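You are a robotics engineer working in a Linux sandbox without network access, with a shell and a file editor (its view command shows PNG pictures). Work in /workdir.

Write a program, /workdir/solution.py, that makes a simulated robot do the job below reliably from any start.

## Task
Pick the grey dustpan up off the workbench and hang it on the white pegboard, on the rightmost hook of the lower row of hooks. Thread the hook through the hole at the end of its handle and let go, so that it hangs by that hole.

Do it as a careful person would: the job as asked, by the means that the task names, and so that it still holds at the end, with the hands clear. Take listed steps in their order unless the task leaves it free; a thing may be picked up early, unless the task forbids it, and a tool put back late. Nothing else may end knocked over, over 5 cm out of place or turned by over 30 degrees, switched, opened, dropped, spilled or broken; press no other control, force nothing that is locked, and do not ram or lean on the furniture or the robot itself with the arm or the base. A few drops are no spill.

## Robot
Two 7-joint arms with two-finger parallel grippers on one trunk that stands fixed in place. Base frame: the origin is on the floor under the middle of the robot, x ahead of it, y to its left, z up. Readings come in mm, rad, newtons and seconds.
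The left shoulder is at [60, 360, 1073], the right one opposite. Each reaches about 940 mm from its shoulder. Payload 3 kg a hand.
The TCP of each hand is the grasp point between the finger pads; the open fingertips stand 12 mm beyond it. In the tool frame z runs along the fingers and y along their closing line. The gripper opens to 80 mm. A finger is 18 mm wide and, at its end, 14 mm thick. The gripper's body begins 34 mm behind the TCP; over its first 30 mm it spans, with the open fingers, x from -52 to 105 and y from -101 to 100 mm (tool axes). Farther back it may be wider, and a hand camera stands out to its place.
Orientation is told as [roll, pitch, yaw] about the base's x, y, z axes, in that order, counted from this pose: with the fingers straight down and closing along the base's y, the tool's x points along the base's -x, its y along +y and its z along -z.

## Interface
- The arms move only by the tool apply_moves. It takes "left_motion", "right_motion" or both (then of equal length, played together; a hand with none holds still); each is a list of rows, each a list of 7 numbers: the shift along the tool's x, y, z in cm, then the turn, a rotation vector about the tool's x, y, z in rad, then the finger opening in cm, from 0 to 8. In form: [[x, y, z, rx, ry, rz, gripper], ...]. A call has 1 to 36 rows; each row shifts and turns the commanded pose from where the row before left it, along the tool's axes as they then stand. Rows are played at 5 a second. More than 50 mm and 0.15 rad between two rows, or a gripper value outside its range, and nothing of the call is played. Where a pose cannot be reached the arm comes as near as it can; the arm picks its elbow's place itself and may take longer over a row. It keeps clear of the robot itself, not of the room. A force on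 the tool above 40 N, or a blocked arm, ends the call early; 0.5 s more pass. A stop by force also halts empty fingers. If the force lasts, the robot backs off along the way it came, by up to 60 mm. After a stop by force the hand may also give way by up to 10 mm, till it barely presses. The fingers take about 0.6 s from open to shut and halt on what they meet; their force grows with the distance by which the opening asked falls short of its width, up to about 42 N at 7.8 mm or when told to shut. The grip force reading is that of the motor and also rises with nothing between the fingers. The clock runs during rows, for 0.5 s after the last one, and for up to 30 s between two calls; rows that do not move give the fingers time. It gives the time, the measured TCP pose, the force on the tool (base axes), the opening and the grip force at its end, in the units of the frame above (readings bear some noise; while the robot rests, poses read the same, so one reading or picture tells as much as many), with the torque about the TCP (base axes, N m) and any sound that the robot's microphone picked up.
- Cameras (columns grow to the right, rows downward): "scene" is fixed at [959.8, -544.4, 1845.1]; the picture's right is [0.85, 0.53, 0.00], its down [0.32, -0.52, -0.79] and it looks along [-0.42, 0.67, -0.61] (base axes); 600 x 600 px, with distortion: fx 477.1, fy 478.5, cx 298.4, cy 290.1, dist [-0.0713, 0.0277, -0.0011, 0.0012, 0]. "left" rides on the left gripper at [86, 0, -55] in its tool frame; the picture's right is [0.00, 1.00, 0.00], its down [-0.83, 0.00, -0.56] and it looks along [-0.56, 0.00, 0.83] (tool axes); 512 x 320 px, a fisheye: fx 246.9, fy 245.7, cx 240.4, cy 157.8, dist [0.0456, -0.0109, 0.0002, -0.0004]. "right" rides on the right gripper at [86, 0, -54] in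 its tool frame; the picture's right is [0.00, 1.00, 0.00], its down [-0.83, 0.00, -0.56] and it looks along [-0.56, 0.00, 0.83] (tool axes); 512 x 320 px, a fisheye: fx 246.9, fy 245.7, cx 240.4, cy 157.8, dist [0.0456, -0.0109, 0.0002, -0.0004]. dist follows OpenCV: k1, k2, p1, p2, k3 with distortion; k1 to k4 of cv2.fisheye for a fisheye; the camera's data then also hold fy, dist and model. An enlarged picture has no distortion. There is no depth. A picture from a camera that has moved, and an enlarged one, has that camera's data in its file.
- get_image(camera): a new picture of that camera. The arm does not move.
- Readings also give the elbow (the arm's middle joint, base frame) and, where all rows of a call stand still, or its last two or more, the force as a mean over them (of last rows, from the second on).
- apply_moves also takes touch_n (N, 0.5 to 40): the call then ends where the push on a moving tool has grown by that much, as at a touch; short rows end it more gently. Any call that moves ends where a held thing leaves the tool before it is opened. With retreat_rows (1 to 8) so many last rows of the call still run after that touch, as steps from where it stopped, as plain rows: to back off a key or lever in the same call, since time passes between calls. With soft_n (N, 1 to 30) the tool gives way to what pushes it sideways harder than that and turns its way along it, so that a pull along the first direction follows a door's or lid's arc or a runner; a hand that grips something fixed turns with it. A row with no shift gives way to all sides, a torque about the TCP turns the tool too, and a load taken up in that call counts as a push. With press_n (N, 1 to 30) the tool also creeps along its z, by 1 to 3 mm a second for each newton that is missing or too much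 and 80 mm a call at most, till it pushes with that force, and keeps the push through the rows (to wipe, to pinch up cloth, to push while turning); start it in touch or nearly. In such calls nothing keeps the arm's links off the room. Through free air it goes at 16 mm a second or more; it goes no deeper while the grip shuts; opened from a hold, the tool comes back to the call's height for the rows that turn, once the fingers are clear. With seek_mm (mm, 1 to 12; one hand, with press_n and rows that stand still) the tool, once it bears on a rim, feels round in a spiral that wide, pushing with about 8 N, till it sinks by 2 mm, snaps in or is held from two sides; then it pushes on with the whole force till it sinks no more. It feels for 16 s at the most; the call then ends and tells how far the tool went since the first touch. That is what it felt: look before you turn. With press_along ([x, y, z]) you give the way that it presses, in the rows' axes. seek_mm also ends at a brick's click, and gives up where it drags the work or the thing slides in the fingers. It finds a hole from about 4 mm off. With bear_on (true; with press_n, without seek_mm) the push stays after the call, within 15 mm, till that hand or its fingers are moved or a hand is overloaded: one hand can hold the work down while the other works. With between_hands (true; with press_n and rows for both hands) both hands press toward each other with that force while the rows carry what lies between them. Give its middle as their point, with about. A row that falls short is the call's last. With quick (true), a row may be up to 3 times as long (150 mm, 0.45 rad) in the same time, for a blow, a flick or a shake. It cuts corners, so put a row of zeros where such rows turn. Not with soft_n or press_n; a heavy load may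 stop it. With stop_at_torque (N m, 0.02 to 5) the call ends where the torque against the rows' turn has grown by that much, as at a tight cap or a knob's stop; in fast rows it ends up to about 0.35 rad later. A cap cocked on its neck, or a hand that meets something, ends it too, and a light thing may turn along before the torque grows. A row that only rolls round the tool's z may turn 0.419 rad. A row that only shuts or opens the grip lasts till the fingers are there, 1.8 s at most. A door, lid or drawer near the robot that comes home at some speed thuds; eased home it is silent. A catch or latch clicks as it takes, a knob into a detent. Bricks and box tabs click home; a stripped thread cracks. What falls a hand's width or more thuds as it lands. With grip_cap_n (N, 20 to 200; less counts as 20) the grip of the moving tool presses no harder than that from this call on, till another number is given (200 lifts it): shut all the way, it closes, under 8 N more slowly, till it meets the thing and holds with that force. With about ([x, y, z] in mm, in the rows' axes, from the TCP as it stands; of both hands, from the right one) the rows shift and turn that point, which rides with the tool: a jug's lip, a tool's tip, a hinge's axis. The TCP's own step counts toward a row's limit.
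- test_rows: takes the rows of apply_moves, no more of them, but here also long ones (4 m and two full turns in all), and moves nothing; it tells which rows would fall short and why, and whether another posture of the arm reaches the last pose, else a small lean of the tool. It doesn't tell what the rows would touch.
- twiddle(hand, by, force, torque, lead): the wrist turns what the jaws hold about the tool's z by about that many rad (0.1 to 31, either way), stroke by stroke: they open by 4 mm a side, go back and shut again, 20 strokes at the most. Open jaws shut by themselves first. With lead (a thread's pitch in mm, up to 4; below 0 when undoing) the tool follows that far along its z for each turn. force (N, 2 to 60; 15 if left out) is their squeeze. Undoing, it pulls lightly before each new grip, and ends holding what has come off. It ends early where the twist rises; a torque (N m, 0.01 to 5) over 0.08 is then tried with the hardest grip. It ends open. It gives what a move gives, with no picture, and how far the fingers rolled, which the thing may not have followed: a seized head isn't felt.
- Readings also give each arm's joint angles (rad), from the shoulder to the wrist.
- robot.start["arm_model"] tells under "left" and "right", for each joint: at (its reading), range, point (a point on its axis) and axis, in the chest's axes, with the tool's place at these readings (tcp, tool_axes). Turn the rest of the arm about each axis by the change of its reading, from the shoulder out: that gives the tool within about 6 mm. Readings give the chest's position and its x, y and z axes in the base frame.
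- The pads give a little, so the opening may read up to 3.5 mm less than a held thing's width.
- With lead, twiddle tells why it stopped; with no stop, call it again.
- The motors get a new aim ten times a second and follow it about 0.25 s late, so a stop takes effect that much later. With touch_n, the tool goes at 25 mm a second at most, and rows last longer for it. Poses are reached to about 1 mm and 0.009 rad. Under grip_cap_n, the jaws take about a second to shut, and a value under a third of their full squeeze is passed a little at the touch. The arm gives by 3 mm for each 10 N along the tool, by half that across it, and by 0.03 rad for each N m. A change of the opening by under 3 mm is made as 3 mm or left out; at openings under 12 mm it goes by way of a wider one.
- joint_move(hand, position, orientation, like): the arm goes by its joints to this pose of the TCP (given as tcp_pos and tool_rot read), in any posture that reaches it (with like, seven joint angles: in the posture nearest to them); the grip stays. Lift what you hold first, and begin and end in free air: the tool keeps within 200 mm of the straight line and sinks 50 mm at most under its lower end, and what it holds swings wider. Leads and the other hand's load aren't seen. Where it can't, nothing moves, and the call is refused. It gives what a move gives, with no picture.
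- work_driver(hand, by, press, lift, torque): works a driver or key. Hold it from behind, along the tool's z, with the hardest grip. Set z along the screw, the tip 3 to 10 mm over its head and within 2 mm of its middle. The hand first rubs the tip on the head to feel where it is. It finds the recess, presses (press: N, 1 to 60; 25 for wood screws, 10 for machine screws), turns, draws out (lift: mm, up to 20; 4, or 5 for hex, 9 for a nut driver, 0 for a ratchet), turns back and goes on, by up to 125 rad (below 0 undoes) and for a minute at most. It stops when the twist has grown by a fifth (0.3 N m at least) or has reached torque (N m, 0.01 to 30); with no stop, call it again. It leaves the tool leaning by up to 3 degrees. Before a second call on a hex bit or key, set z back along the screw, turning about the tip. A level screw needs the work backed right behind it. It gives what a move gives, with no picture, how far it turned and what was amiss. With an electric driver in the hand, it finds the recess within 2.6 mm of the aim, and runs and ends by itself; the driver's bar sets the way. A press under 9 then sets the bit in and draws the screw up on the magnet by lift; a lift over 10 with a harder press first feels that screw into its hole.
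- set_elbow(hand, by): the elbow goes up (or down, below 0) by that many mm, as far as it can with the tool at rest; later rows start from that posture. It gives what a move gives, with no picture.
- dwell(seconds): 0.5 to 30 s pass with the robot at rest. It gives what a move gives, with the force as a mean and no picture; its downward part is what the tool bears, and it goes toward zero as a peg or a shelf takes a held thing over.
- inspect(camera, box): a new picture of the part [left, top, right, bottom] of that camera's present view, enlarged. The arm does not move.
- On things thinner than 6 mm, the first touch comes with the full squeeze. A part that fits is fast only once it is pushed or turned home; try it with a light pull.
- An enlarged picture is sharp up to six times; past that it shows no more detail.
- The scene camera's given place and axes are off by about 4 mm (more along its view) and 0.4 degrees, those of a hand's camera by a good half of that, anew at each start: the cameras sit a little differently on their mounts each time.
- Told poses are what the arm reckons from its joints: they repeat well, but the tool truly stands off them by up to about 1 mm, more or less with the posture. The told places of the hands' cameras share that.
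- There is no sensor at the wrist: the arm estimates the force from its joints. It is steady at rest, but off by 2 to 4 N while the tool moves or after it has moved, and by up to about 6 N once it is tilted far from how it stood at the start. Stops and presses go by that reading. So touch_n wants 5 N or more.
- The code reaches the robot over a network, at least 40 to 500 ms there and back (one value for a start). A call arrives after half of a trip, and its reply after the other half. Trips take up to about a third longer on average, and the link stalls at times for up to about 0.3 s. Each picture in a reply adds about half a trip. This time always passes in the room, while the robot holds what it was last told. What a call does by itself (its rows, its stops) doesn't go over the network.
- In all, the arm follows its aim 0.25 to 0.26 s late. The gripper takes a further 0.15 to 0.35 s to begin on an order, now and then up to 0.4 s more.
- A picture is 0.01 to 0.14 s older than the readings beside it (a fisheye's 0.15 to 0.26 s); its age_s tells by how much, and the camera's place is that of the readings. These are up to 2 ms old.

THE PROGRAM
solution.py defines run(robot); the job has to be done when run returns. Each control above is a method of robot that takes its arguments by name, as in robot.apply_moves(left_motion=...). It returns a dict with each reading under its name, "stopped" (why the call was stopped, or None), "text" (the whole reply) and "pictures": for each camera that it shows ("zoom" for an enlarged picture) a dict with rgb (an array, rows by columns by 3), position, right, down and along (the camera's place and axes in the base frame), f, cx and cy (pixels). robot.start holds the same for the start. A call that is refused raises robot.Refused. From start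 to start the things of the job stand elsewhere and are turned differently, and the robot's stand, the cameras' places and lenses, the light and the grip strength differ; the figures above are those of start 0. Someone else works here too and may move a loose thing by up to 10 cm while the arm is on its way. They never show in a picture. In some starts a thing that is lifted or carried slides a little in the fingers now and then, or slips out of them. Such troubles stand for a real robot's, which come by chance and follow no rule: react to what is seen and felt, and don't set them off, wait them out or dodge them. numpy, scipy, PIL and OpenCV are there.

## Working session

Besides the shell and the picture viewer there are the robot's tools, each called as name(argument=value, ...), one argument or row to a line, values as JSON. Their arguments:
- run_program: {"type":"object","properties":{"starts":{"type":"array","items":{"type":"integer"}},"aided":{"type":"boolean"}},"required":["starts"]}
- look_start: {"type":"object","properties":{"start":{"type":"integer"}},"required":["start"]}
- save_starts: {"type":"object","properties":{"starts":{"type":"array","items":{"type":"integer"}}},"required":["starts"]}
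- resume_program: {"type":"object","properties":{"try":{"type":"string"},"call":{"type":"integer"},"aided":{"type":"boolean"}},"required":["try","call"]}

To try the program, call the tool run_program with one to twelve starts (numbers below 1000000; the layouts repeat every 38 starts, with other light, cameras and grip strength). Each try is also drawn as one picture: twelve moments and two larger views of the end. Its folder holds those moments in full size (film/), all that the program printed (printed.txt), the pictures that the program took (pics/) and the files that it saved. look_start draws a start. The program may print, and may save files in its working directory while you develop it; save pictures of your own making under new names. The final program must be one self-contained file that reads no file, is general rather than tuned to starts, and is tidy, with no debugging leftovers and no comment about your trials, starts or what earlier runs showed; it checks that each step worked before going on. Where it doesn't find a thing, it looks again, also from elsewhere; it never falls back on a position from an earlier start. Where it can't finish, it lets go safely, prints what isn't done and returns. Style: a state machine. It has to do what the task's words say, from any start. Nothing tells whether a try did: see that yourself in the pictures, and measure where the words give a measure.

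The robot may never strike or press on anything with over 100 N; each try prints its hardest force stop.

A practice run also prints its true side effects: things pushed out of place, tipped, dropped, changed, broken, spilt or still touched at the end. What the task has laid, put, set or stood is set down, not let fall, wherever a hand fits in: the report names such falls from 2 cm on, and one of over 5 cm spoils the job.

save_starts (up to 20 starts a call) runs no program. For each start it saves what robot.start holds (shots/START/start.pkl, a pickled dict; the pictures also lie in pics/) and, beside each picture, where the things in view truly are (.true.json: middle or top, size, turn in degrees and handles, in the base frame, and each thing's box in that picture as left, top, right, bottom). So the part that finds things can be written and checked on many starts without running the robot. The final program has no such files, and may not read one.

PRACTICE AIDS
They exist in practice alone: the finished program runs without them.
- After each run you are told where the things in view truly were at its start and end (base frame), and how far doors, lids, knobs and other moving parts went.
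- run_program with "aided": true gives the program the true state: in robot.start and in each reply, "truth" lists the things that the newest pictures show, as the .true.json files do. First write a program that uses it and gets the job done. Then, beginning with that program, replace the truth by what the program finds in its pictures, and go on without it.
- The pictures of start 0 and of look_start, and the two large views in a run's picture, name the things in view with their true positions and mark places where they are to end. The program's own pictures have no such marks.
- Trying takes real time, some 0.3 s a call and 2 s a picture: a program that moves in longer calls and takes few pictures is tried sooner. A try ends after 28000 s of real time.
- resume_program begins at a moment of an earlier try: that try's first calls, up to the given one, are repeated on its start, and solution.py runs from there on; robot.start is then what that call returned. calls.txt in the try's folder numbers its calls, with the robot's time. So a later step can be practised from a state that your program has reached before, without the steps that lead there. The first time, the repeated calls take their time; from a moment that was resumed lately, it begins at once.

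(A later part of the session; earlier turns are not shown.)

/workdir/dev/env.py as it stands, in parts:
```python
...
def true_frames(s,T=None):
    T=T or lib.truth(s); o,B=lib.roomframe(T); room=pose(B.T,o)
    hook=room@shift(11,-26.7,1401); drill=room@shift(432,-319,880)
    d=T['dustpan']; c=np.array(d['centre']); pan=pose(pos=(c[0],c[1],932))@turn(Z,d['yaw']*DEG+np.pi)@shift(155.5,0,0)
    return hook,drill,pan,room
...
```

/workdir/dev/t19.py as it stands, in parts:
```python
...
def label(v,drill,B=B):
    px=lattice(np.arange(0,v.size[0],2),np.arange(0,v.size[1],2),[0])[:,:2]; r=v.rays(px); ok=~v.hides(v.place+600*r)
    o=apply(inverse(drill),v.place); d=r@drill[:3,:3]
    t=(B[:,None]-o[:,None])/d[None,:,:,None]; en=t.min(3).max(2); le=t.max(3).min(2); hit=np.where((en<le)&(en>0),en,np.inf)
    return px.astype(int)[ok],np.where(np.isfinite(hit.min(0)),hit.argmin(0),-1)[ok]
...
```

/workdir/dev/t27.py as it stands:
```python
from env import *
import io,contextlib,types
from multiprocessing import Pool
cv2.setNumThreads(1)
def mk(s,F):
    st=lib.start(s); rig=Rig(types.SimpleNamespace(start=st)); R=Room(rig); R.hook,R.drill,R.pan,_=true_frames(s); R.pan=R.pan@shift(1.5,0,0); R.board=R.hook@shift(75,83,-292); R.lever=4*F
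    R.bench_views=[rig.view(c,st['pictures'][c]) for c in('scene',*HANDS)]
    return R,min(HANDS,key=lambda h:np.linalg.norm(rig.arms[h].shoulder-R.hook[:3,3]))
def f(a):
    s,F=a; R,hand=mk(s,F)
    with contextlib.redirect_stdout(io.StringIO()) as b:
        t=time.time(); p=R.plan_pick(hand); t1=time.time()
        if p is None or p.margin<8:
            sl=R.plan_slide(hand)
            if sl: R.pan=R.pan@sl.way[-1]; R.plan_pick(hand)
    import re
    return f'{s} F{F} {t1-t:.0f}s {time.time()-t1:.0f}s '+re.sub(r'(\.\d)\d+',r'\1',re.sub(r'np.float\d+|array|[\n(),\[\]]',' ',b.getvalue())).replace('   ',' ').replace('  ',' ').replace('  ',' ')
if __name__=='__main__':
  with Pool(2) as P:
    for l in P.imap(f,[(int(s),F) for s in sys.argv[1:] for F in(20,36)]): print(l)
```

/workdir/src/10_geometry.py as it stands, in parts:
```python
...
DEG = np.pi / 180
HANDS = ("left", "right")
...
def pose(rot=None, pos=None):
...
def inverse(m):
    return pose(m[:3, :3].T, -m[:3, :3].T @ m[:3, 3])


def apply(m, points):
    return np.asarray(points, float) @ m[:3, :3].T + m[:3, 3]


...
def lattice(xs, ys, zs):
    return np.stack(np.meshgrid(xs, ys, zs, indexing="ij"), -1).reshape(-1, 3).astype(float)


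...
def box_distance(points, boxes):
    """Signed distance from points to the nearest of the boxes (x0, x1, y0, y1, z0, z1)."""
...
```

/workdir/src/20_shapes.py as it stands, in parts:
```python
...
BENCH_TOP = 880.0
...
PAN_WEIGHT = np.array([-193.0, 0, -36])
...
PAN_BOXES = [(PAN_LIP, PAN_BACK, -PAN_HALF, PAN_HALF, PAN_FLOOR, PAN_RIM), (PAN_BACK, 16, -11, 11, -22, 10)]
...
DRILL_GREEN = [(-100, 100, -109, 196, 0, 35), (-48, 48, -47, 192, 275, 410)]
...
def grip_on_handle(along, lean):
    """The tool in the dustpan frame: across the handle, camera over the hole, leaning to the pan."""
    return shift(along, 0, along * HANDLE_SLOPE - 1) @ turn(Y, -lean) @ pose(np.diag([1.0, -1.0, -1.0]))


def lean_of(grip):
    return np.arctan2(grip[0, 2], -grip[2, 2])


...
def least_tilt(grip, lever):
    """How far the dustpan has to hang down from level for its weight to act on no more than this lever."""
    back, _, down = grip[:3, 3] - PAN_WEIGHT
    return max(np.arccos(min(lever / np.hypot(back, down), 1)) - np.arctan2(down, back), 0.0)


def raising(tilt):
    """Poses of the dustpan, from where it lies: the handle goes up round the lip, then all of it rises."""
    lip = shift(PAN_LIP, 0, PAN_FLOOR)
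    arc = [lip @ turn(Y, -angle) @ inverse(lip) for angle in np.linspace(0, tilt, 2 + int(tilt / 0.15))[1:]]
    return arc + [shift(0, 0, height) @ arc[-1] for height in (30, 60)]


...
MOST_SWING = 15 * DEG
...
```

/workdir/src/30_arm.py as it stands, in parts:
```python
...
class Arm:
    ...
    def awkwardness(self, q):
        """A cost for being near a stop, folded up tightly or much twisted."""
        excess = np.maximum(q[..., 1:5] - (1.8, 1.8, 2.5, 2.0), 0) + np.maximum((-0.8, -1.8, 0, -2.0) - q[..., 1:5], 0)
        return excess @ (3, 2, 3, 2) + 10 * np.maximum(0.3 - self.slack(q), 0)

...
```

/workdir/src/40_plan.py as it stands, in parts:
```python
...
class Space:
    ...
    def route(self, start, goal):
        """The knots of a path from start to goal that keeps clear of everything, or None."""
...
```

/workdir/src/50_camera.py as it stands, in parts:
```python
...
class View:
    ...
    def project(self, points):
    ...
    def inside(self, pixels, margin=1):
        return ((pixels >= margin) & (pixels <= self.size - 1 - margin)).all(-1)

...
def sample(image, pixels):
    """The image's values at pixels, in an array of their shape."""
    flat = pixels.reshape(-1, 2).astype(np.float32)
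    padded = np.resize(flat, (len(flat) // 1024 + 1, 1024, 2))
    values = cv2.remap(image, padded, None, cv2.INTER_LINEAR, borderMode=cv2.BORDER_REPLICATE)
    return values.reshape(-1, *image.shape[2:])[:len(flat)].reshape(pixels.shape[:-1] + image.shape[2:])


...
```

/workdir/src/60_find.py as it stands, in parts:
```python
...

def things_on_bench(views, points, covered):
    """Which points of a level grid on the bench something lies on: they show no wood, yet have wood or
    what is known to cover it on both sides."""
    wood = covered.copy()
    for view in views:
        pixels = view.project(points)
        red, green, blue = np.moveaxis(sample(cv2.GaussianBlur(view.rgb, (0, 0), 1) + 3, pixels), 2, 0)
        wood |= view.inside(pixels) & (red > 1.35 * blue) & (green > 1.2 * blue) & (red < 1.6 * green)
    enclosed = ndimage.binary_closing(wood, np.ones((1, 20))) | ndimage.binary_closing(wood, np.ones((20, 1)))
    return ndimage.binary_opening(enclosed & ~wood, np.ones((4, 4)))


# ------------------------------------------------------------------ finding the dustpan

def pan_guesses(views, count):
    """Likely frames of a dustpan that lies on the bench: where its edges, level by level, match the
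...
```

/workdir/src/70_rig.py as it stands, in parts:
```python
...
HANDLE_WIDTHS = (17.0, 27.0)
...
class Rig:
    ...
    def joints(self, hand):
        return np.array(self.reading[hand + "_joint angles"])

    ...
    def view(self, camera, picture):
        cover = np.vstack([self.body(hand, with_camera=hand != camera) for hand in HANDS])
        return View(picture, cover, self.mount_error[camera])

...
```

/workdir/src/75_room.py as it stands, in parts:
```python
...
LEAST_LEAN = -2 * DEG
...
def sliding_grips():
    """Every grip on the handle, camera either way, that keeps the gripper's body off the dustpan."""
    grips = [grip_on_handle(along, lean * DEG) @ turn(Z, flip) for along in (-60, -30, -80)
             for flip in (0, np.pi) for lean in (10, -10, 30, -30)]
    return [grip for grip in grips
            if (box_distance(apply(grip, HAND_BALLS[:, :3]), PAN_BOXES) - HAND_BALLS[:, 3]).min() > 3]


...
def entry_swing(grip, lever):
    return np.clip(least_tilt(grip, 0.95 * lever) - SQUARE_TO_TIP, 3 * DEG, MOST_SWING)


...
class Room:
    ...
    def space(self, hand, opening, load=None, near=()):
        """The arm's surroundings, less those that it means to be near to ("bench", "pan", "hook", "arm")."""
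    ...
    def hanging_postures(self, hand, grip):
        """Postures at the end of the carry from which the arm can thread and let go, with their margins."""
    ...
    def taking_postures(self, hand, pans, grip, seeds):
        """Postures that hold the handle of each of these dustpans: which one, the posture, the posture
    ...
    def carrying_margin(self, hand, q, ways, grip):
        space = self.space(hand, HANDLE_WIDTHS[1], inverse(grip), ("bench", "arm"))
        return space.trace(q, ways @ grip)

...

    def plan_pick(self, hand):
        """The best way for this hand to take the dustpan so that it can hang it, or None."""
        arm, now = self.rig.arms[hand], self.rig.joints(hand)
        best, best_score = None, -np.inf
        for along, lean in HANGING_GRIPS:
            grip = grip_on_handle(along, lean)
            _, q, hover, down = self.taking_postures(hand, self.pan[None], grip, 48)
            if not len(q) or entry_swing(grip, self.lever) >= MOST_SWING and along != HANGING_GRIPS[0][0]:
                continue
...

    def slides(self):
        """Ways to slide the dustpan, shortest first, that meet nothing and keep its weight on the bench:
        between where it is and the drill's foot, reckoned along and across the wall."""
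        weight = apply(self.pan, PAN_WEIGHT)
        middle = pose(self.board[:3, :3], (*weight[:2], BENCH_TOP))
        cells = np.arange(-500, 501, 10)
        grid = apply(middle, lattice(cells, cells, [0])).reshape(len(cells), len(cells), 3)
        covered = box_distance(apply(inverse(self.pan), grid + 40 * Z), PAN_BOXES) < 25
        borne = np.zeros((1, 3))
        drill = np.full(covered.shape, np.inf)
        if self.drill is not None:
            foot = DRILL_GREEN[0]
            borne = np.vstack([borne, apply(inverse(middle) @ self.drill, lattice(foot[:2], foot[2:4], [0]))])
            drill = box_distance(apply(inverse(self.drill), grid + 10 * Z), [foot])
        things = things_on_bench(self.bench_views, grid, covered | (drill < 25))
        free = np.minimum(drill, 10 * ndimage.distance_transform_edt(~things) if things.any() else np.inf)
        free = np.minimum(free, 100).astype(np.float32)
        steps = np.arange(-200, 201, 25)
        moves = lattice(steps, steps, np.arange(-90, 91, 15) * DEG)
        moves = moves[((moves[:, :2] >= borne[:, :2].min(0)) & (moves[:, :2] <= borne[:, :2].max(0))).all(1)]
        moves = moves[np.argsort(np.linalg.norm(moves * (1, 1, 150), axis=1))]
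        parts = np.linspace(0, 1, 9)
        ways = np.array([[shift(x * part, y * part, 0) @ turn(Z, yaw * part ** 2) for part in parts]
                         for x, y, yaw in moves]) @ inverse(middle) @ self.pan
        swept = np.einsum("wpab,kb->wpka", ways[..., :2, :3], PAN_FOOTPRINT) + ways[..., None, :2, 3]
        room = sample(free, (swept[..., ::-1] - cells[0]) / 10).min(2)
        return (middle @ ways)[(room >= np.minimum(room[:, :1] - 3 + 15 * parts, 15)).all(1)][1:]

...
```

```bash
cd /workdir && python3 - <<'E'
def between_marks(path, a, b, new):
    s=open(path).read(); i=s.index(a); j=s.index(b,i) if b else len(s); open(path,'w').write(s[:i]+new+s[j:])
between_marks('src/75_room.py','    def plan_pick(self','    def slides(self','''    def picks(self, hand):
        """Ways for this hand to take the dustpan. Each comes with its score, the grip as it will be once the
        dustpan is lifted, and the postures in which the carry begins and ends."""
        arm, now = self.rig.arms[hand], self.rig.joints(hand)
        for along, lean in HANGING_GRIPS:
            grip = grip_on_handle(along, lean)
            _, q, hover, down = self.taking_postures(hand, self.pan[None], grip, 48)
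            if not len(q) or entry_swing(grip, self.lever) >= MOST_SWING and along != HANGING_GRIPS[0][0]:
                continue
            wanted = least_tilt(grip, 0.75 * self.lever)
            for tilt in np.arange(wanted, -1e-6, -10 * DEG):
                kept = lean - max(least_tilt(grip, 0.88 * self.lever) - tilt, 0)
                if kept < LEAST_LEAN:
                    break
                lifted, up = self.carrying_margin(hand, q, self.pan @ raising(tilt), grip)
                up = np.minimum(up, down)
                hanging, there = self.hanging_postures(hand, grip_on_handle(along, kept)) if up.max() > 0 else ([], [])
                if not len(hanging):
                    continue
                margin = np.minimum(up[:, None], there)
                score = (margin + 0.2 * (up[:, None] + there) - 2.5 * spatial.distance.cdist(lifted, hanging)
                         - (2 * arm.awkwardness(hover) + np.linalg.norm(hover - now, axis=1))[:, None]
                         - 0.25 * (abs(kept - 20 * DEG) + wanted - tilt) / DEG - 0.2 * abs(along + 75))
                row, column = np.unravel_index(score.argmax(), score.shape)
                if margin[row, column] > 0:
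                    yield (score.max(), Pick(hand, grip, hover[[row]], raising(tilt), margin[row, column], True),
                           grip_on_handle(along, kept), lifted[row], hanging[column])

    def plan_pick(self, hand):
        """The best way for this hand to take the dustpan so that it can carry and hang it, or None."""
        for _, pick, grip, lifted, hanging in sorted(self.picks(hand), key=lambda found: -found[0])[:6]:
            print("pick", _, pick.margin, grip[0, 3], lean_of(pick.grip) / DEG, lean_of(grip) / DEG, np.arcsin(pick.way[-1][2, 0]) / DEG, lifted, hanging)  # DEV
            if self.space(hand, HANDLE_WIDTHS[1], inverse(grip), ("arm",)).route(lifted, hanging) is not None:
                return pick
        return None

''')
E
cd dev && OMP_NUM_THREADS=1 python3 t28.py 0 22 | cut -c1-200; cat > t29.py <<'E'
from t27 import *
I=[]
for s in map(int,sys.argv[1:]):
    R,hand=mk(s,30); weight=apply(R.pan,PAN_WEIGHT); middle=pose(R.board[:3,:3],(*weight[:2],BENCH_TOP))
    cells=np.arange(-500,501,10); grid=apply(middle,lattice(cells,cells,[0])).reshape(101,101,3)
    covered=box_distance(apply(inverse(R.pan),grid+40*Z),PAN_BOXES)<25
    drill=box_distance(apply(inverse(R.drill),grid+10*Z),[DRILL_GREEN[0]])
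    th=things_on_bench(R.bench_views,grid,covered|(drill<25))
    c2=np.arange(-500,501,2.5); g2=apply(middle,lattice(c2,c2,[0])).reshape(401,401,3); row=[]
    for v in R.bench_views:
        px=v.project(g2); im=sample(v.rgb,px)*v.inside(px)[...,None]; im=im.copy()
        for m,col in((th,(255,0,0)),(covered,(0,255,0)),(drill<0,(0,0,255))):
            M=cv2.resize(m.astype(np.uint8),(401,401),interpolation=cv2.INTER_NEAREST); im[(M>0)&~ndimage.binary_erosion(M)]=col
        row.append(np.rot90(im)[...,::-1])
    I.append(np.vstack(row)); print(s,len(R.slides()))
cv2.imwrite('a.jpg',np.hstack(I))
E
OMP_NUM_THREADS=1 python3 t29.py 8 24 26 36
```

```text
0 F20 no route [[-1.06  0.9   1.64  2.46 -0.85 -0.04 -3.35]] [-1.04 -0.51  0.72  2.05 -0.86  0.5  -1.72]
0 F36 lean 28 m 25 k0 2.1s len 1316 dq [1.3 1.2 1.6 0.7 0.9 1.3 1.2] tip 0.0 slack 0.32 cl [ 38 101 156 156 152  97  36  37  40  45  52  53  39]
22 F20 lean 36 m 25 k0 2.3s len 708 dq [0.7 1.2 1.1 1.4 1.4 1.9 1.2] tip 22.3 slack 0.32 cl [ 25  32  38  48  34  54  78  58  67 112 127  75  40]
22 F36 lean 20 m 25 k0 2.6s len 661 dq [0.5 0.7 0.4 0.4 0.8 0.9 1.7] tip 0.0 slack 1.06 cl [24 52 67 70 79 92 96 75 59 58 76 89 39]
8 16
24 0
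26 0
36 0[ WARN:0@2.689] global loadsave.cpp:1063 imwrite_ Unsupported depth image for selected encoder is fallbacked to CV_8U.
```

View /workdir/dev/a.jpg

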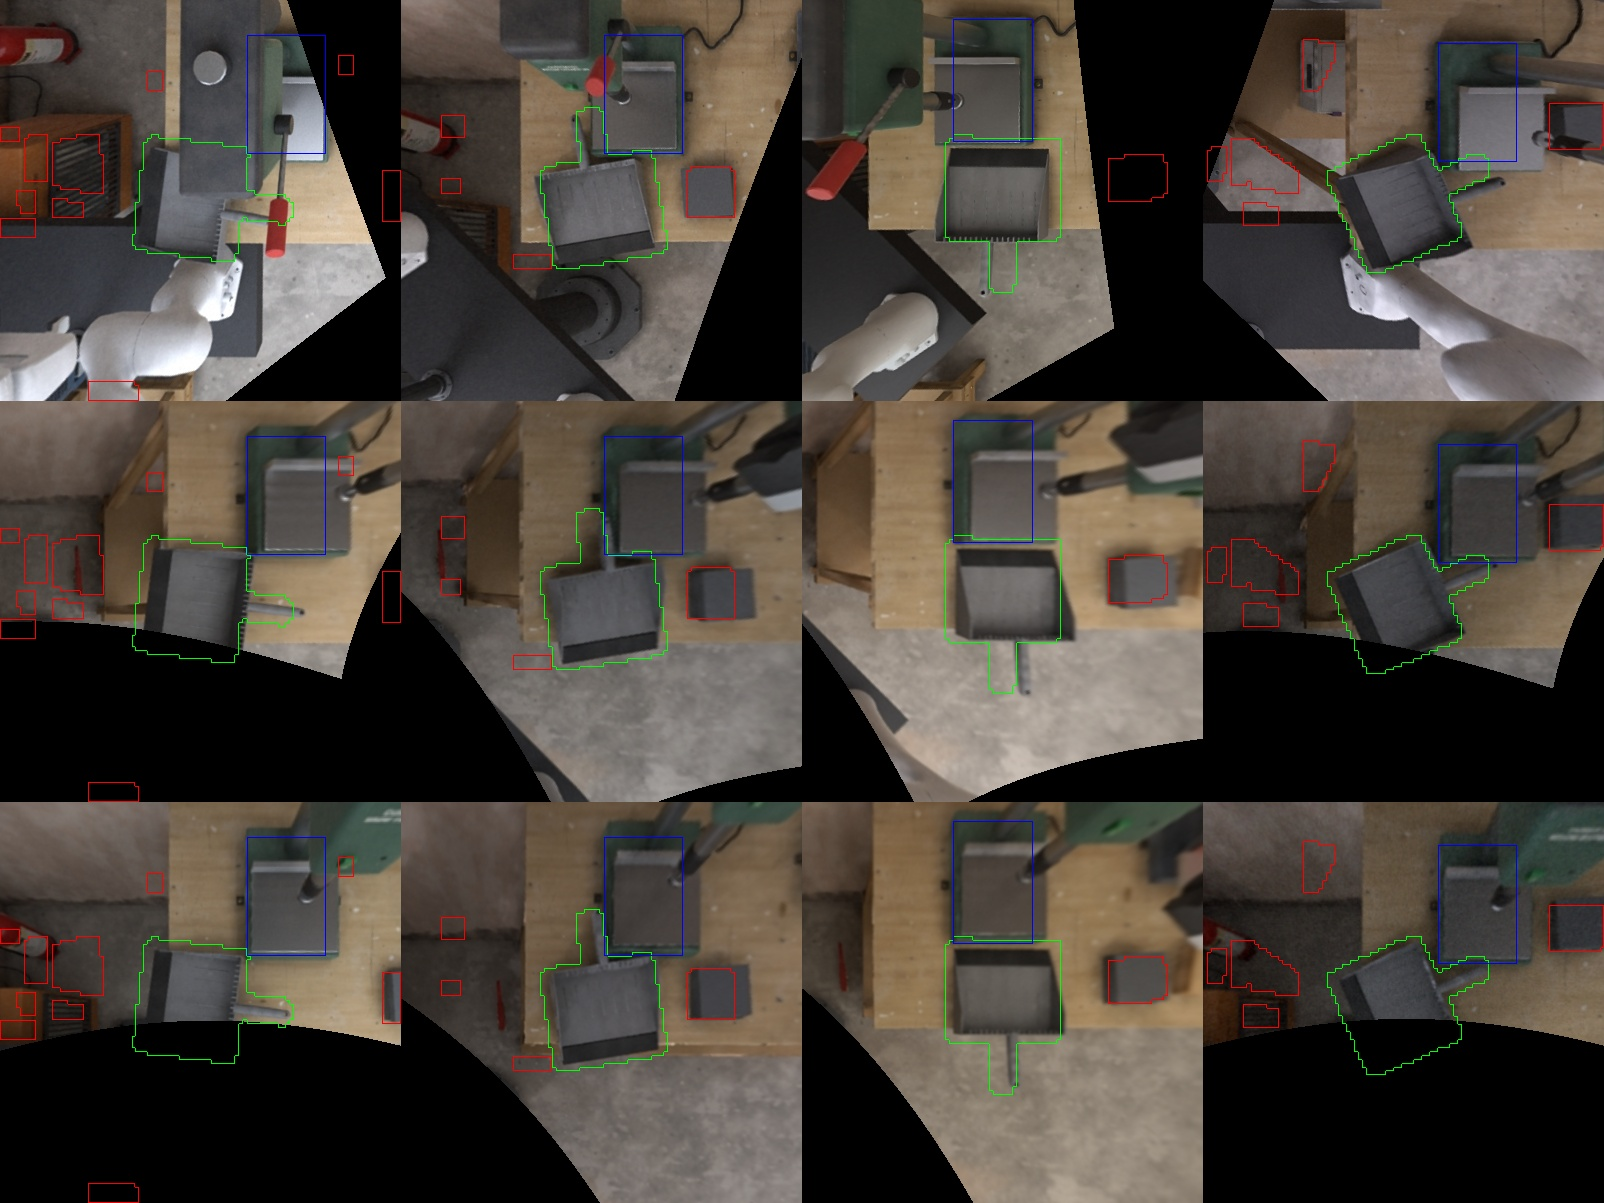

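```bash
cd /workdir && python3 - <<'E'
def between_marks(path, a, b, new):
    s=open(path).read(); i=s.index(a); j=s.index(b,i) if b else len(s); open(path,'w').write(s[:i]+new+s[j:])
between_marks('src/60_find.py','def things_on_bench','\n\n# ------------------------------------------------------------------ finding the dustpan','''def bare_wood(view, points):
    """Which points of a level grid on the bench look like wood, and which like its well-lit top."""
    pixels = view.project(points)
    red, green, blue = np.moveaxis(sample(cv2.GaussianBlur(view.rgb, (0, 0), 1) + 3, pixels), 2, 0)
    wood = view.inside(pixels) & (red > 1.35 * blue) & (green > 1.2 * blue) & (red < 1.6 * green)
    return wood, wood & (green > 0.8 * np.percentile(green[wood], 65) if wood.any() else False)


def map_bench(views, points, covered):
    """For a level grid that runs along the wall: where the bench is, and where something lies on it,
    apart from what is known to cover it."""
    wood, top = np.moveaxis([bare_wood(view, points) for view in views], 1, 0)
    top = ndimage.binary_opening(top.sum(0) >= 2, np.ones((4, 4)))
    bench = np.zeros(covered.shape, bool)
    if top.any():
        patches = ndimage.label(top | covered)[0]
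        own = patches == np.bincount(patches[top]).argmax()
        bench[ndimage.find_objects((top & own).astype(int))[0]] = True
    return bench, ndimage.binary_opening(bench & ~covered & ~wood.any(0), np.ones((4, 4)))
''')
E
cd dev; cat > t30.py <<'E'
from t27 import *
I=[]
for s in range(38):
    R,hand=mk(s,30); weight=apply(R.pan,PAN_WEIGHT); middle=pose(R.board[:3,:3],(*weight[:2],BENCH_TOP)); room=true_frames(s)[3]
    cells=np.arange(-400,401,10); grid=apply(middle,lattice(cells,cells,[0])).reshape(81,81,3)
    covered=box_distance(apply(inverse(R.pan),grid+40*Z),PAN_BOXES)<25
    drill=box_distance(apply(inverse(R.drill),grid+10*Z),[DRILL_GREEN[0]])
    b,th=map_bench(R.bench_views,grid,covered|(drill<25))
    P=apply(inverse(room),grid[b]); print(s,P.min(0)[:2].round(),P.max(0)[:2].round(),end=' | ')
    im=np.dstack([th*255,b*120,covered*200]).astype(np.uint8); im[drill<0]=255; I.append(cv2.resize(np.rot90(im),None,fx=2,fy=2,interpolation=0))
I+=[0*I[0]]*2
cv2.imwrite('a.jpg',np.vstack([np.hstack(I[k:k+8]) for k in range(0,40,8)]))
for s in (8,17,24,26,36):
    R,hand=mk(s,30); print('\n',s,hand)
    for h in HANDS:
        print(h,[(round(g[0,3]),round(np.degrees(np.arcsin(g[0,2]))),int(np.sign(g[0,0])),round(max([-99,*R.taking_postures(h,R.pan[None],g,24)[3]]))) for g in sliding_grips()])
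E
OMP_NUM_THREADS=1 python3 t30.py
```

```text
0 [ 131. -643.] [ 651. -153.] | 1 [ 126. -647.] [ 686. -167.] | 2 [ 135. -637.] [ 635. -157.] | 3 [ 126. -638.] [626. -78.] | 4 [ 139. -655.] [ 809. -205.] | 5 [ 124. -640.] [ 734. -200.] | 6 [ 131. -642.] [ 631. -142.] | 7 [ 368. -635.] [ 648. -425.] | 8 [ 135. -570.] [ 615. -140.] | 9 [ 127. -667.] [ 717. -197.] | 10 [ 132. -633.] [ 652. -133.] | 11 [ 133. -649.] [ 713. -159.] | 12 [ 135. -625.] [595. -15.] | 13 [ 140. -642.] [ 630. -142.] | 14 [ 141. -629.] [ 661. -149.] | 15 [ 135. -636.] [ 625. -126.] | 16 [ 134. -623.] [ 624. -133.] | 17 [ 395. -634.] [ 635. -444.] | 18 [ 143. -638.] [ 613. -168.] | 19 [ 140. -644.] [ 740. -204.] | 20 [ 384. -638.] [ 664. -208.] | 21 [ 345. -632.] [ 625. -432.] | 22 [ 126. -632.] [ 696. -152.] | 23 [ 128. -639.] [ 738. -179.] | 24 [ 125. -641.] [ 725. -141.] | 25 [ 321. -641.] [ 611. -441.] | 26 [ 125. -634.] [ 855. -174.] | 27 [ 142. -626.] [ 522. -136.] | 28 [ 130. -628.] [ 620. -118.] | 29 [ 134. -637.] [ 734. -187.] | 30 [ 135. -646.] [575. -56.] | 31 [ 135. -641.] [ 665. -141.] | 32 [ 138. -378.] [ 278. -138.] | 33 [ 124. -653.] [ 624. -153.] | 34 [ 131. -628.] [ 691. -188.] | 35 [ 139. -641.] [ 759. -201.] | 36 [ 385. -633.] [ 645. -443.] | 37 [ 138. -631.] [538.   9.] | 
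 8 right
left [(-60, 10, 1, -99), (-60, -10, 1, -99), (-60, -30, 1, -99), (-60, 10, -1, -99), (-60, -10, -1, -99), (-30, 10, 1, -99), (-30, -10, 1, -99), (-30, -30, 1, -99), (-30, 10, -1, -99), (-30, -10, -1, -99), (-30, -30, -1, -99), (-80, 10, 1, -99), (-80, 10, -1, -99), (-80, -10, -1, -99)]
right [(-60, 10, 1, -99), (-60, -10, 1, 3), (-60, -30, 1, 18), (-60, 10, -1, -99), (-60, -10, -1, 7), (-30, 10, 1, -99), (-30, -10, 1, 9), (-30, -30, 1, 24), (-30, 10, -1, -99), (-30, -10, -1, 12), (-30, -30, -1, 25), (-80, 10, 1, -99), (-80, 10, -1, -99), (-80, -10, -1, 2)]

 17 right
left [(-60, 10, 1, -99), (-60, -10, 1, -99), (-60, -30, 1, -99), (-60, 10, -1, -99), (-60, -10, -1, -99), (-30, 10, 1, -99), (-30, -10, 1, -99), (-30, -30, 1, -99), (-30, 10, -1, -99), (-30, -10, -1, -99), (-30, -30, -1, -99), (-80, 10, 1, -99), (-80, 10, -1, -99), (-80, -10, -1, -99)]
right [(-60, 10, 1, 17), (-60, -10, 1, 14), (-60, -30, 1, -3), (-60, 10, -1, 18), (-60, -10, -1, 14), (-30, 10, 1, 18), (-30, -10, 1, 11), (-30, -30, 1, -21), (-30, 10, -1, 18), (-30, -10, -1, 18), (-30, -30, -1, -1), (-80, 10, 1, 13), (-80, 10, -1, 14), (-80, -10, -1, 15)]

 24 left
left [(-60, 10, 1, -16), (-60, -10, 1, -16), (-60, -30, 1, -17), (-60, 10, -1, -16), (-60, -10, -1, -16), (-30, 10, 1, -10), (-30, -10, 1, -8), (-30, -30, 1, -9), (-30, 10, -1, -10), (-30, -10, -1, -8), (-30, -30, -1, -9), (-80, 10, 1, -9), (-80, 10, -1, -9), (-80, -10, -1, -19)]
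right [(-60, 10, 1, -16), (-60, -10, 1, -16), (-60, -30, 1, -99), (-60, 10, -1, -16), (-60, -10, -1, -16), (-30, 10, 1, -10), (-30, -10, 1, -25), (-30, -30, 1, -99), (-30, 10, -1, -10), (-30, -10, -1, -25), (-30, -30, -1, -99), (-80, 10, 1, -9), (-80, 10, -1, -9), (-80, -10, -1, -19)]

 26 left
left [(-60, 10, 1, -99), (-60, -10, 1, -99), (-60, -30, 1, -99), (-60, 10, -1, -99), (-60, -10, -1, -99), (-30, 10, 1, -99), (-30, -10, 1, -99), (-30, -30, 1, -99), (-30, 10, -1, -99), (-30, -10, -1, -99), (-30, -30, -1, -99), (-80, 10, 1, -99), (-80, 10, -1, -99), (-80, -10, -1, -99)]
right [(-60, 10, 1, 25), (-60, -10, 1, 25), (-60, -30, 1, 23), (-60, 10, -1, 25), (-60, -10, -1, 25), (-30, 10, 1, 25), (-30, -10, 1, 25), (-30, -30, 1, 20), (-30, 10, -1, 25), (-30, -10, -1, 22), (-30, -30, -1, 21), (-80, 10, 1, 25), (-80, 10, -1, 25), (-80, -10, -1, 25)]

 36 right
left [(-60, 10, 1, -99), (-60, -10, 1, -99), (-60, -30, 1, -99), (-60, 10, -1, -99), (-60, -10, -1, -99), (-30, 10, 1, -99), (-30, -10, 1, -99), (-30, -30, 1, -99), (-30, 10, -1, -99), (-30, -10, -1, -99), (-30, -30, -1, -99), (-80, 10, 1, 19), (-80, 10, -1, 19), (-80, -10, -1, -99)]
right [(-60, 10, 1, 6), (-60, -10, 1, -1), (-60, -30, 1, -25), (-60, 10, -1, 7), (-60, -10, -1, 4), (-30, 10, 1, -6), (-30, -10, 1, -10), (-30, -30, 1, -25), (-30, 10, -1, -6), (-30, -10, -1, -10), (-30, -30, -1, -21), (-80, 10, 1, 3), (-80, 10, -1, 4), (-80, -10, -1, 11)]
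```

View /workdir/dev/a.jpg

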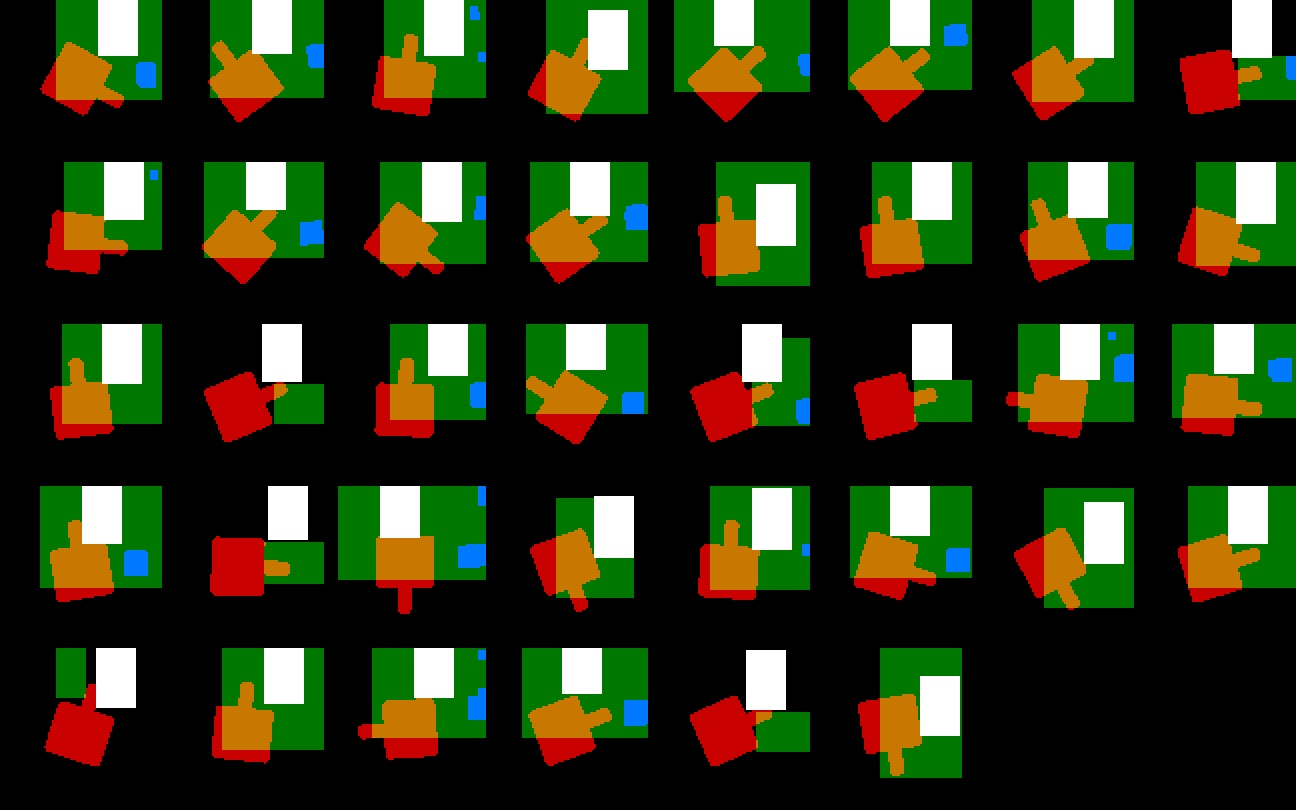

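```bash
cd /workdir && wc -l src/* && cat src/75_room.py
```

```text
   92 src/10_geometry.py
  109 src/20_shapes.py
  100 src/30_arm.py
  141 src/40_plan.py
   90 src/50_camera.py
  145 src/55_edges.py
  368 src/60_find.py
  144 src/70_rig.py
  208 src/75_room.py
  410 src/80_job.py
 1807 total


# ------------------------------------------------------------------ choosing grips and ways

HOVER = 90.0
NARROW = 34.0
ABOVE = [shift(0, 0, height) for height in np.linspace(0, HOVER, 4)[1:]]
HANGING_GRIPS = [(along, lean * DEG) for along in (-75, -62) for lean in (20, 12, 28, 4, 36)]
LEAST_LEAN = -2 * DEG
TIPPED_GRIP = grip_on_handle(-75, -22 * DEG)
PAN_FOOTPRINT = np.vstack([lattice(np.linspace(PAN_LIP, PAN_BACK, 12), np.linspace(-PAN_HALF, PAN_HALF, 13), [PAN_FLOOR + 10]),
                           lattice(np.linspace(PAN_BACK, 13, 7), [-11, 11], [-20])])

Pick = namedtuple("Pick", "hand grip postures way margin lifts")


def other(hand):
    return HANDS[hand == "left"]


def sliding_grips():
    """Every grip on the handle, camera either way, that keeps the gripper's body off the dustpan."""
    grips = [grip_on_handle(along, lean * DEG) @ turn(Z, flip) for along in (-60, -30, -80)
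             for flip in (0, np.pi) for lean in (10, -10, 30, -30)]
    return [grip for grip in grips
            if (box_distance(apply(grip, HAND_BALLS[:, :3]), PAN_BOXES) - HAND_BALLS[:, 3]).min() > 3]


def hangable(grip):
    """Whether the hand's camera stays clear of the hook's tip with the dustpan held so."""
    return lean_of(grip) > LEAST_LEAN - 3 * DEG


def entry_swing(grip, lever):
    return np.clip(least_tilt(grip, 0.95 * lever) - SQUARE_TO_TIP, 3 * DEG, MOST_SWING)


def arrival(grip, lever):
    """The dustpan in the hook frame at the end of the carry, hanging steeply enough not to pivot."""
    return before_hook(max(least_tilt(grip, 0.72 * lever) - SQUARE_TO_TIP, entry_swing(grip, lever)))


def in_line_with_tip(height, swing, held):
    """The dustpan in the hook frame, so high over the tip that the hand's camera sees the tip through the hole."""
    level = on_hook(TIP, swing)
    return level @ pose(pos=height * unit((inverse(held) @ HAND_EYE)[:3, 3]) / np.cos(swing))


class Room:
    """What has been found so far, and what the arms can do among it."""

    def __init__(self, rig):
        self.rig = rig
        self.drill = self.board = self.hook = self.pan = None
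        self.bench_views = []
        self.lever = np.inf

    def space(self, hand, opening, load=None, near=()):
        """The arm's surroundings, less those that it means to be near to ("bench", "pan", "hook", "arm")."""
        fixed = STAND_BOXES + UNSEEN_BOXES
        if not ("bench" in near and load is not None):
            fixed = fixed + [(200, 2000, -2000, 2000, 0, BENCH_TOP + (0 if "bench" in near else 20))]
        things = [(np.eye(4), fixed), (self.drill, DRILL_BOXES), (self.board, WALL_BOXES),
                  (self.hook, NEIGHBOUR_BOXES) if "hook" in near else (self.board, [HOOKS_BOX]),
                  (None if "pan" in near or load is not None else self.pan, PAN_BOXES)]
        neighbour = balls([0, 0, 0], 1) if "arm" in near else self.rig.body(other(hand))
        return Space(self.rig.arms[hand], [thing for thing in things if thing[0] is not None], neighbour,
                     opening, load, self.lever)

    def hanging_postures(self, hand, grip):
        """Postures at the end of the carry from which the arm can thread and let go, with their margins."""
        space = self.space(hand, HANDLE_WIDTHS[1], inverse(grip), ("hook", "arm"))
        swing = entry_swing(grip, self.lever)
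        way = self.hook @ np.array([arrival(grip, self.lever), over_tip(15, swing), *threading(swing)[2::2]]) @ grip
        q = space.postures(way[:1], 36, self.rig.joints(hand))[1]
        if not len(q):
            return q, np.zeros(0)
        return q, space.trace(q, [*way[1:], way[-1] @ shift(0, 0, -50)])[1]

    def taking_postures(self, hand, pans, grip, seeds):
        """Postures that hold the handle of each of these dustpans: which one, the posture, the posture
        over it and the margin of the way down."""
        space = self.space(hand, NARROW, None, ("bench", "pan", "arm"))
        index, q = space.postures(pans @ grip, seeds, self.rig.joints(hand))
        if not len(q):
            return index, q, q, np.zeros(0)
        return index, q, *space.trace(q, ABOVE @ (pans[index] @ grip)[:, None])

    def carrying_margin(self, hand, q, ways, grip):
        space = self.space(hand, HANDLE_WIDTHS[1], inverse(grip), ("bench", "arm"))
        return space.trace(q, ways @ grip)

    def lowering(self, pick, grip):
        """Tool poses that lay the dustpan back, lip first, and the postures to begin them in, best first.
        As the lip bears on the bench, the dustpan turns back by as much as it has tipped in the fingers."""
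        sag = max(lean_of(pick.grip) - lean_of(grip), 0)
        tilt = np.arcsin(pick.way[-1][2, 0]) + sag + 0.01
        way = np.array([self.pan @ pan @ grip @ turn(Y, sag * (1 - np.arcsin(pan[2, 0]) / tilt))
                        for pan in (np.eye(4), *raising(tilt))])
        space = self.space(pick.hand, NARROW, None, ("bench", "pan"))
        q = space.postures(way[:1], 48, pick.postures[0])[1]
        if len(q):
            q, margins = space.trace(q, way[1:])
            q = q[np.argsort(np.linalg.norm(q - self.rig.joints(pick.hand), axis=1) - margins)]
        return way[::-1], q

    def lookout(self, hand, spot):
        """A pose, with its postures, from which the hand's camera looks down on a spot of the bench."""
        space, now = self.space(hand, self.rig.width(hand)), self.rig.joints(hand)
        outward = unit((spot - space.arm.shoulder) * (1, 1, 0))
        for back, height in ((60, 430), (200, 430), (60, 640), (300, 560)):
            target = looking_at(spot, spot - back * outward + height * Z, -outward)
            q = space.best_postures(target, now)
            if len(q):
                break
        return target, q

    def picks(self, hand):
        """Ways for this hand to take the dustpan. Each comes with its score, the grip as it will be once the
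        dustpan is lifted, and the postures in which the carry begins and ends."""
        arm, now = self.rig.arms[hand], self.rig.joints(hand)
        for along, lean in HANGING_GRIPS:
            grip = grip_on_handle(along, lean)
            _, q, hover, down = self.taking_postures(hand, self.pan[None], grip, 48)
            if not len(q) or entry_swing(grip, self.lever) >= MOST_SWING and along != HANGING_GRIPS[0][0]:
                continue
            wanted = least_tilt(grip, 0.75 * self.lever)
            for tilt in np.arange(wanted, -1e-6, -10 * DEG):
                kept = lean - max(least_tilt(grip, 0.88 * self.lever) - tilt, 0)
                if kept < LEAST_LEAN:
                    break
                lifted, up = self.carrying_margin(hand, q, self.pan @ raising(tilt), grip)
                up = np.minimum(up, down)
                hanging, there = self.hanging_postures(hand, grip_on_handle(along, kept)) if up.max() > 0 else ([], [])
                if not len(hanging):
                    continue
                margin = np.minimum(up[:, None], there)
                score = (margin + 0.2 * (up[:, None] + there) - 2.5 * spatial.distance.cdist(lifted, hanging)
                         - (2 * arm.awkwardness(hover) + np.linalg.norm(hover - now, axis=1))[:, None]
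                         - 0.25 * (abs(kept - 20 * DEG) + wanted - tilt) / DEG - 0.2 * abs(along + 75))
                row, column = np.unravel_index(score.argmax(), score.shape)
                if margin[row, column] > 0:
                    yield (score.max(), Pick(hand, grip, hover[[row]], raising(tilt), margin[row, column], True),
                           grip_on_handle(along, kept), lifted[row], hanging[column])

    def plan_pick(self, hand):
        """The best way for this hand to take the dustpan so that it can carry and hang it, or None."""
        for _, pick, grip, lifted, hanging in sorted(self.picks(hand), key=lambda found: -found[0])[:6]:
            print("pick", _, pick.margin, grip[0, 3], lean_of(pick.grip) / DEG, lean_of(grip) / DEG, np.arcsin(pick.way[-1][2, 0]) / DEG, lifted, hanging)  # DEV
            if self.space(hand, HANDLE_WIDTHS[1], inverse(grip), ("arm",)).route(lifted, hanging) is not None:
                return pick
        return None

    def slides(self):
        """Ways to slide the dustpan, shortest first, that meet nothing and keep its weight on the bench:
        between where it is and the drill's foot, reckoned along and across the wall."""
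        weight = apply(self.pan, PAN_WEIGHT)
        middle = pose(self.board[:3, :3], (*weight[:2], BENCH_TOP))
        cells = np.arange(-500, 501, 10)
        grid = apply(middle, lattice(cells, cells, [0])).reshape(len(cells), len(cells), 3)
        covered = box_distance(apply(inverse(self.pan), grid + 40 * Z), PAN_BOXES) < 25
        borne = np.zeros((1, 3))
        drill = np.full(covered.shape, np.inf)
        if self.drill is not None:
            foot = DRILL_GREEN[0]
            borne = np.vstack([borne, apply(inverse(middle) @ self.drill, lattice(foot[:2], foot[2:4], [0]))])
            drill = box_distance(apply(inverse(self.drill), grid + 10 * Z), [foot])
        things = things_on_bench(self.bench_views, grid, covered | (drill < 25))
        free = np.minimum(drill, 10 * ndimage.distance_transform_edt(~things) if things.any() else np.inf)
        free = np.minimum(free, 100).astype(np.float32)
        steps = np.arange(-200, 201, 25)
        moves = lattice(steps, steps, np.arange(-90, 91, 15) * DEG)
        moves = moves[((moves[:, :2] >= borne[:, :2].min(0)) & (moves[:, :2] <= borne[:, :2].max(0))).all(1)]
        moves = moves[np.argsort(np.linalg.norm(moves * (1, 1, 150), axis=1))]
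        parts = np.linspace(0, 1, 9)
        ways = np.array([[shift(x * part, y * part, 0) @ turn(Z, yaw * part ** 2) for part in parts]
                         for x, y, yaw in moves]) @ inverse(middle) @ self.pan
        swept = np.einsum("wpab,kb->wpka", ways[..., :2, :3], PAN_FOOTPRINT) + ways[..., None, :2, 3]
        room = sample(free, (swept[..., ::-1] - cells[0]) / 10).min(2)
        return (middle @ ways)[(room >= np.minimum(room[:, :1] - 3 + 15 * parts, 15)).all(1)][1:]

    def plan_slide(self, hanger):
        """A way for either hand to slide the dustpan to where the hanging hand takes it well, or None."""
        ways = self.slides()[:250]
        if not len(ways):
            return None
        grip = grip_on_handle(*HANGING_GRIPS[0])
        index, q, _, down = self.taking_postures(hanger, ways[:, -1], grip, 6)
        if not len(q):
            return None
        tilt = least_tilt(grip, 0.88 * self.lever)
        up = self.carrying_margin(hanger, q, ways[index, -1:] @ raising(tilt), grip)[1]
        worth = np.full(len(ways), -AMPLE)
        np.maximum.at(worth, index, np.minimum(up, down))
        starts = [(hand, grip, *self.taking_postures(hand, self.pan[None], grip, 12)[1:])
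                  for hand in (hanger, other(hanger)) for grip in sliding_grips()]
        starts = sorted((start for start in starts if len(start[4])), key=lambda start: -start[4].max())[:8]
        best, best_score = None, ENOUGH
        for i in np.argsort(np.arange(len(ways)) / 40 - worth)[:6]:
            for hand, grip, q, hover, down in starts:
                way = np.array([*ways[i, 1:], ABOVE[-1] @ ways[i, -1]])
                along = self.space(hand, NARROW, None, ("bench", "pan", "arm")).trace(q, way @ grip)[1]
                score = np.minimum(np.minimum(down, along) + 4, worth[i]) - 0.7 * self.rig.arms[hand].awkwardness(hover)
                if score.max() > best_score:
                    best_score = score.max() + 1
                    best = Pick(hand, grip, hover[[score.argmax()]], inverse(self.pan) @ ways[i, 1:], score.max(), False)
        print("slide", len(ways), worth.max(), best and (best.hand, best.margin, best.grip[:3], apply(best.way[-1], PAN_WEIGHT) - PAN_WEIGHT, rotvec(best.way[-1][:3, :3]) / DEG))  # DEV
        return best
```

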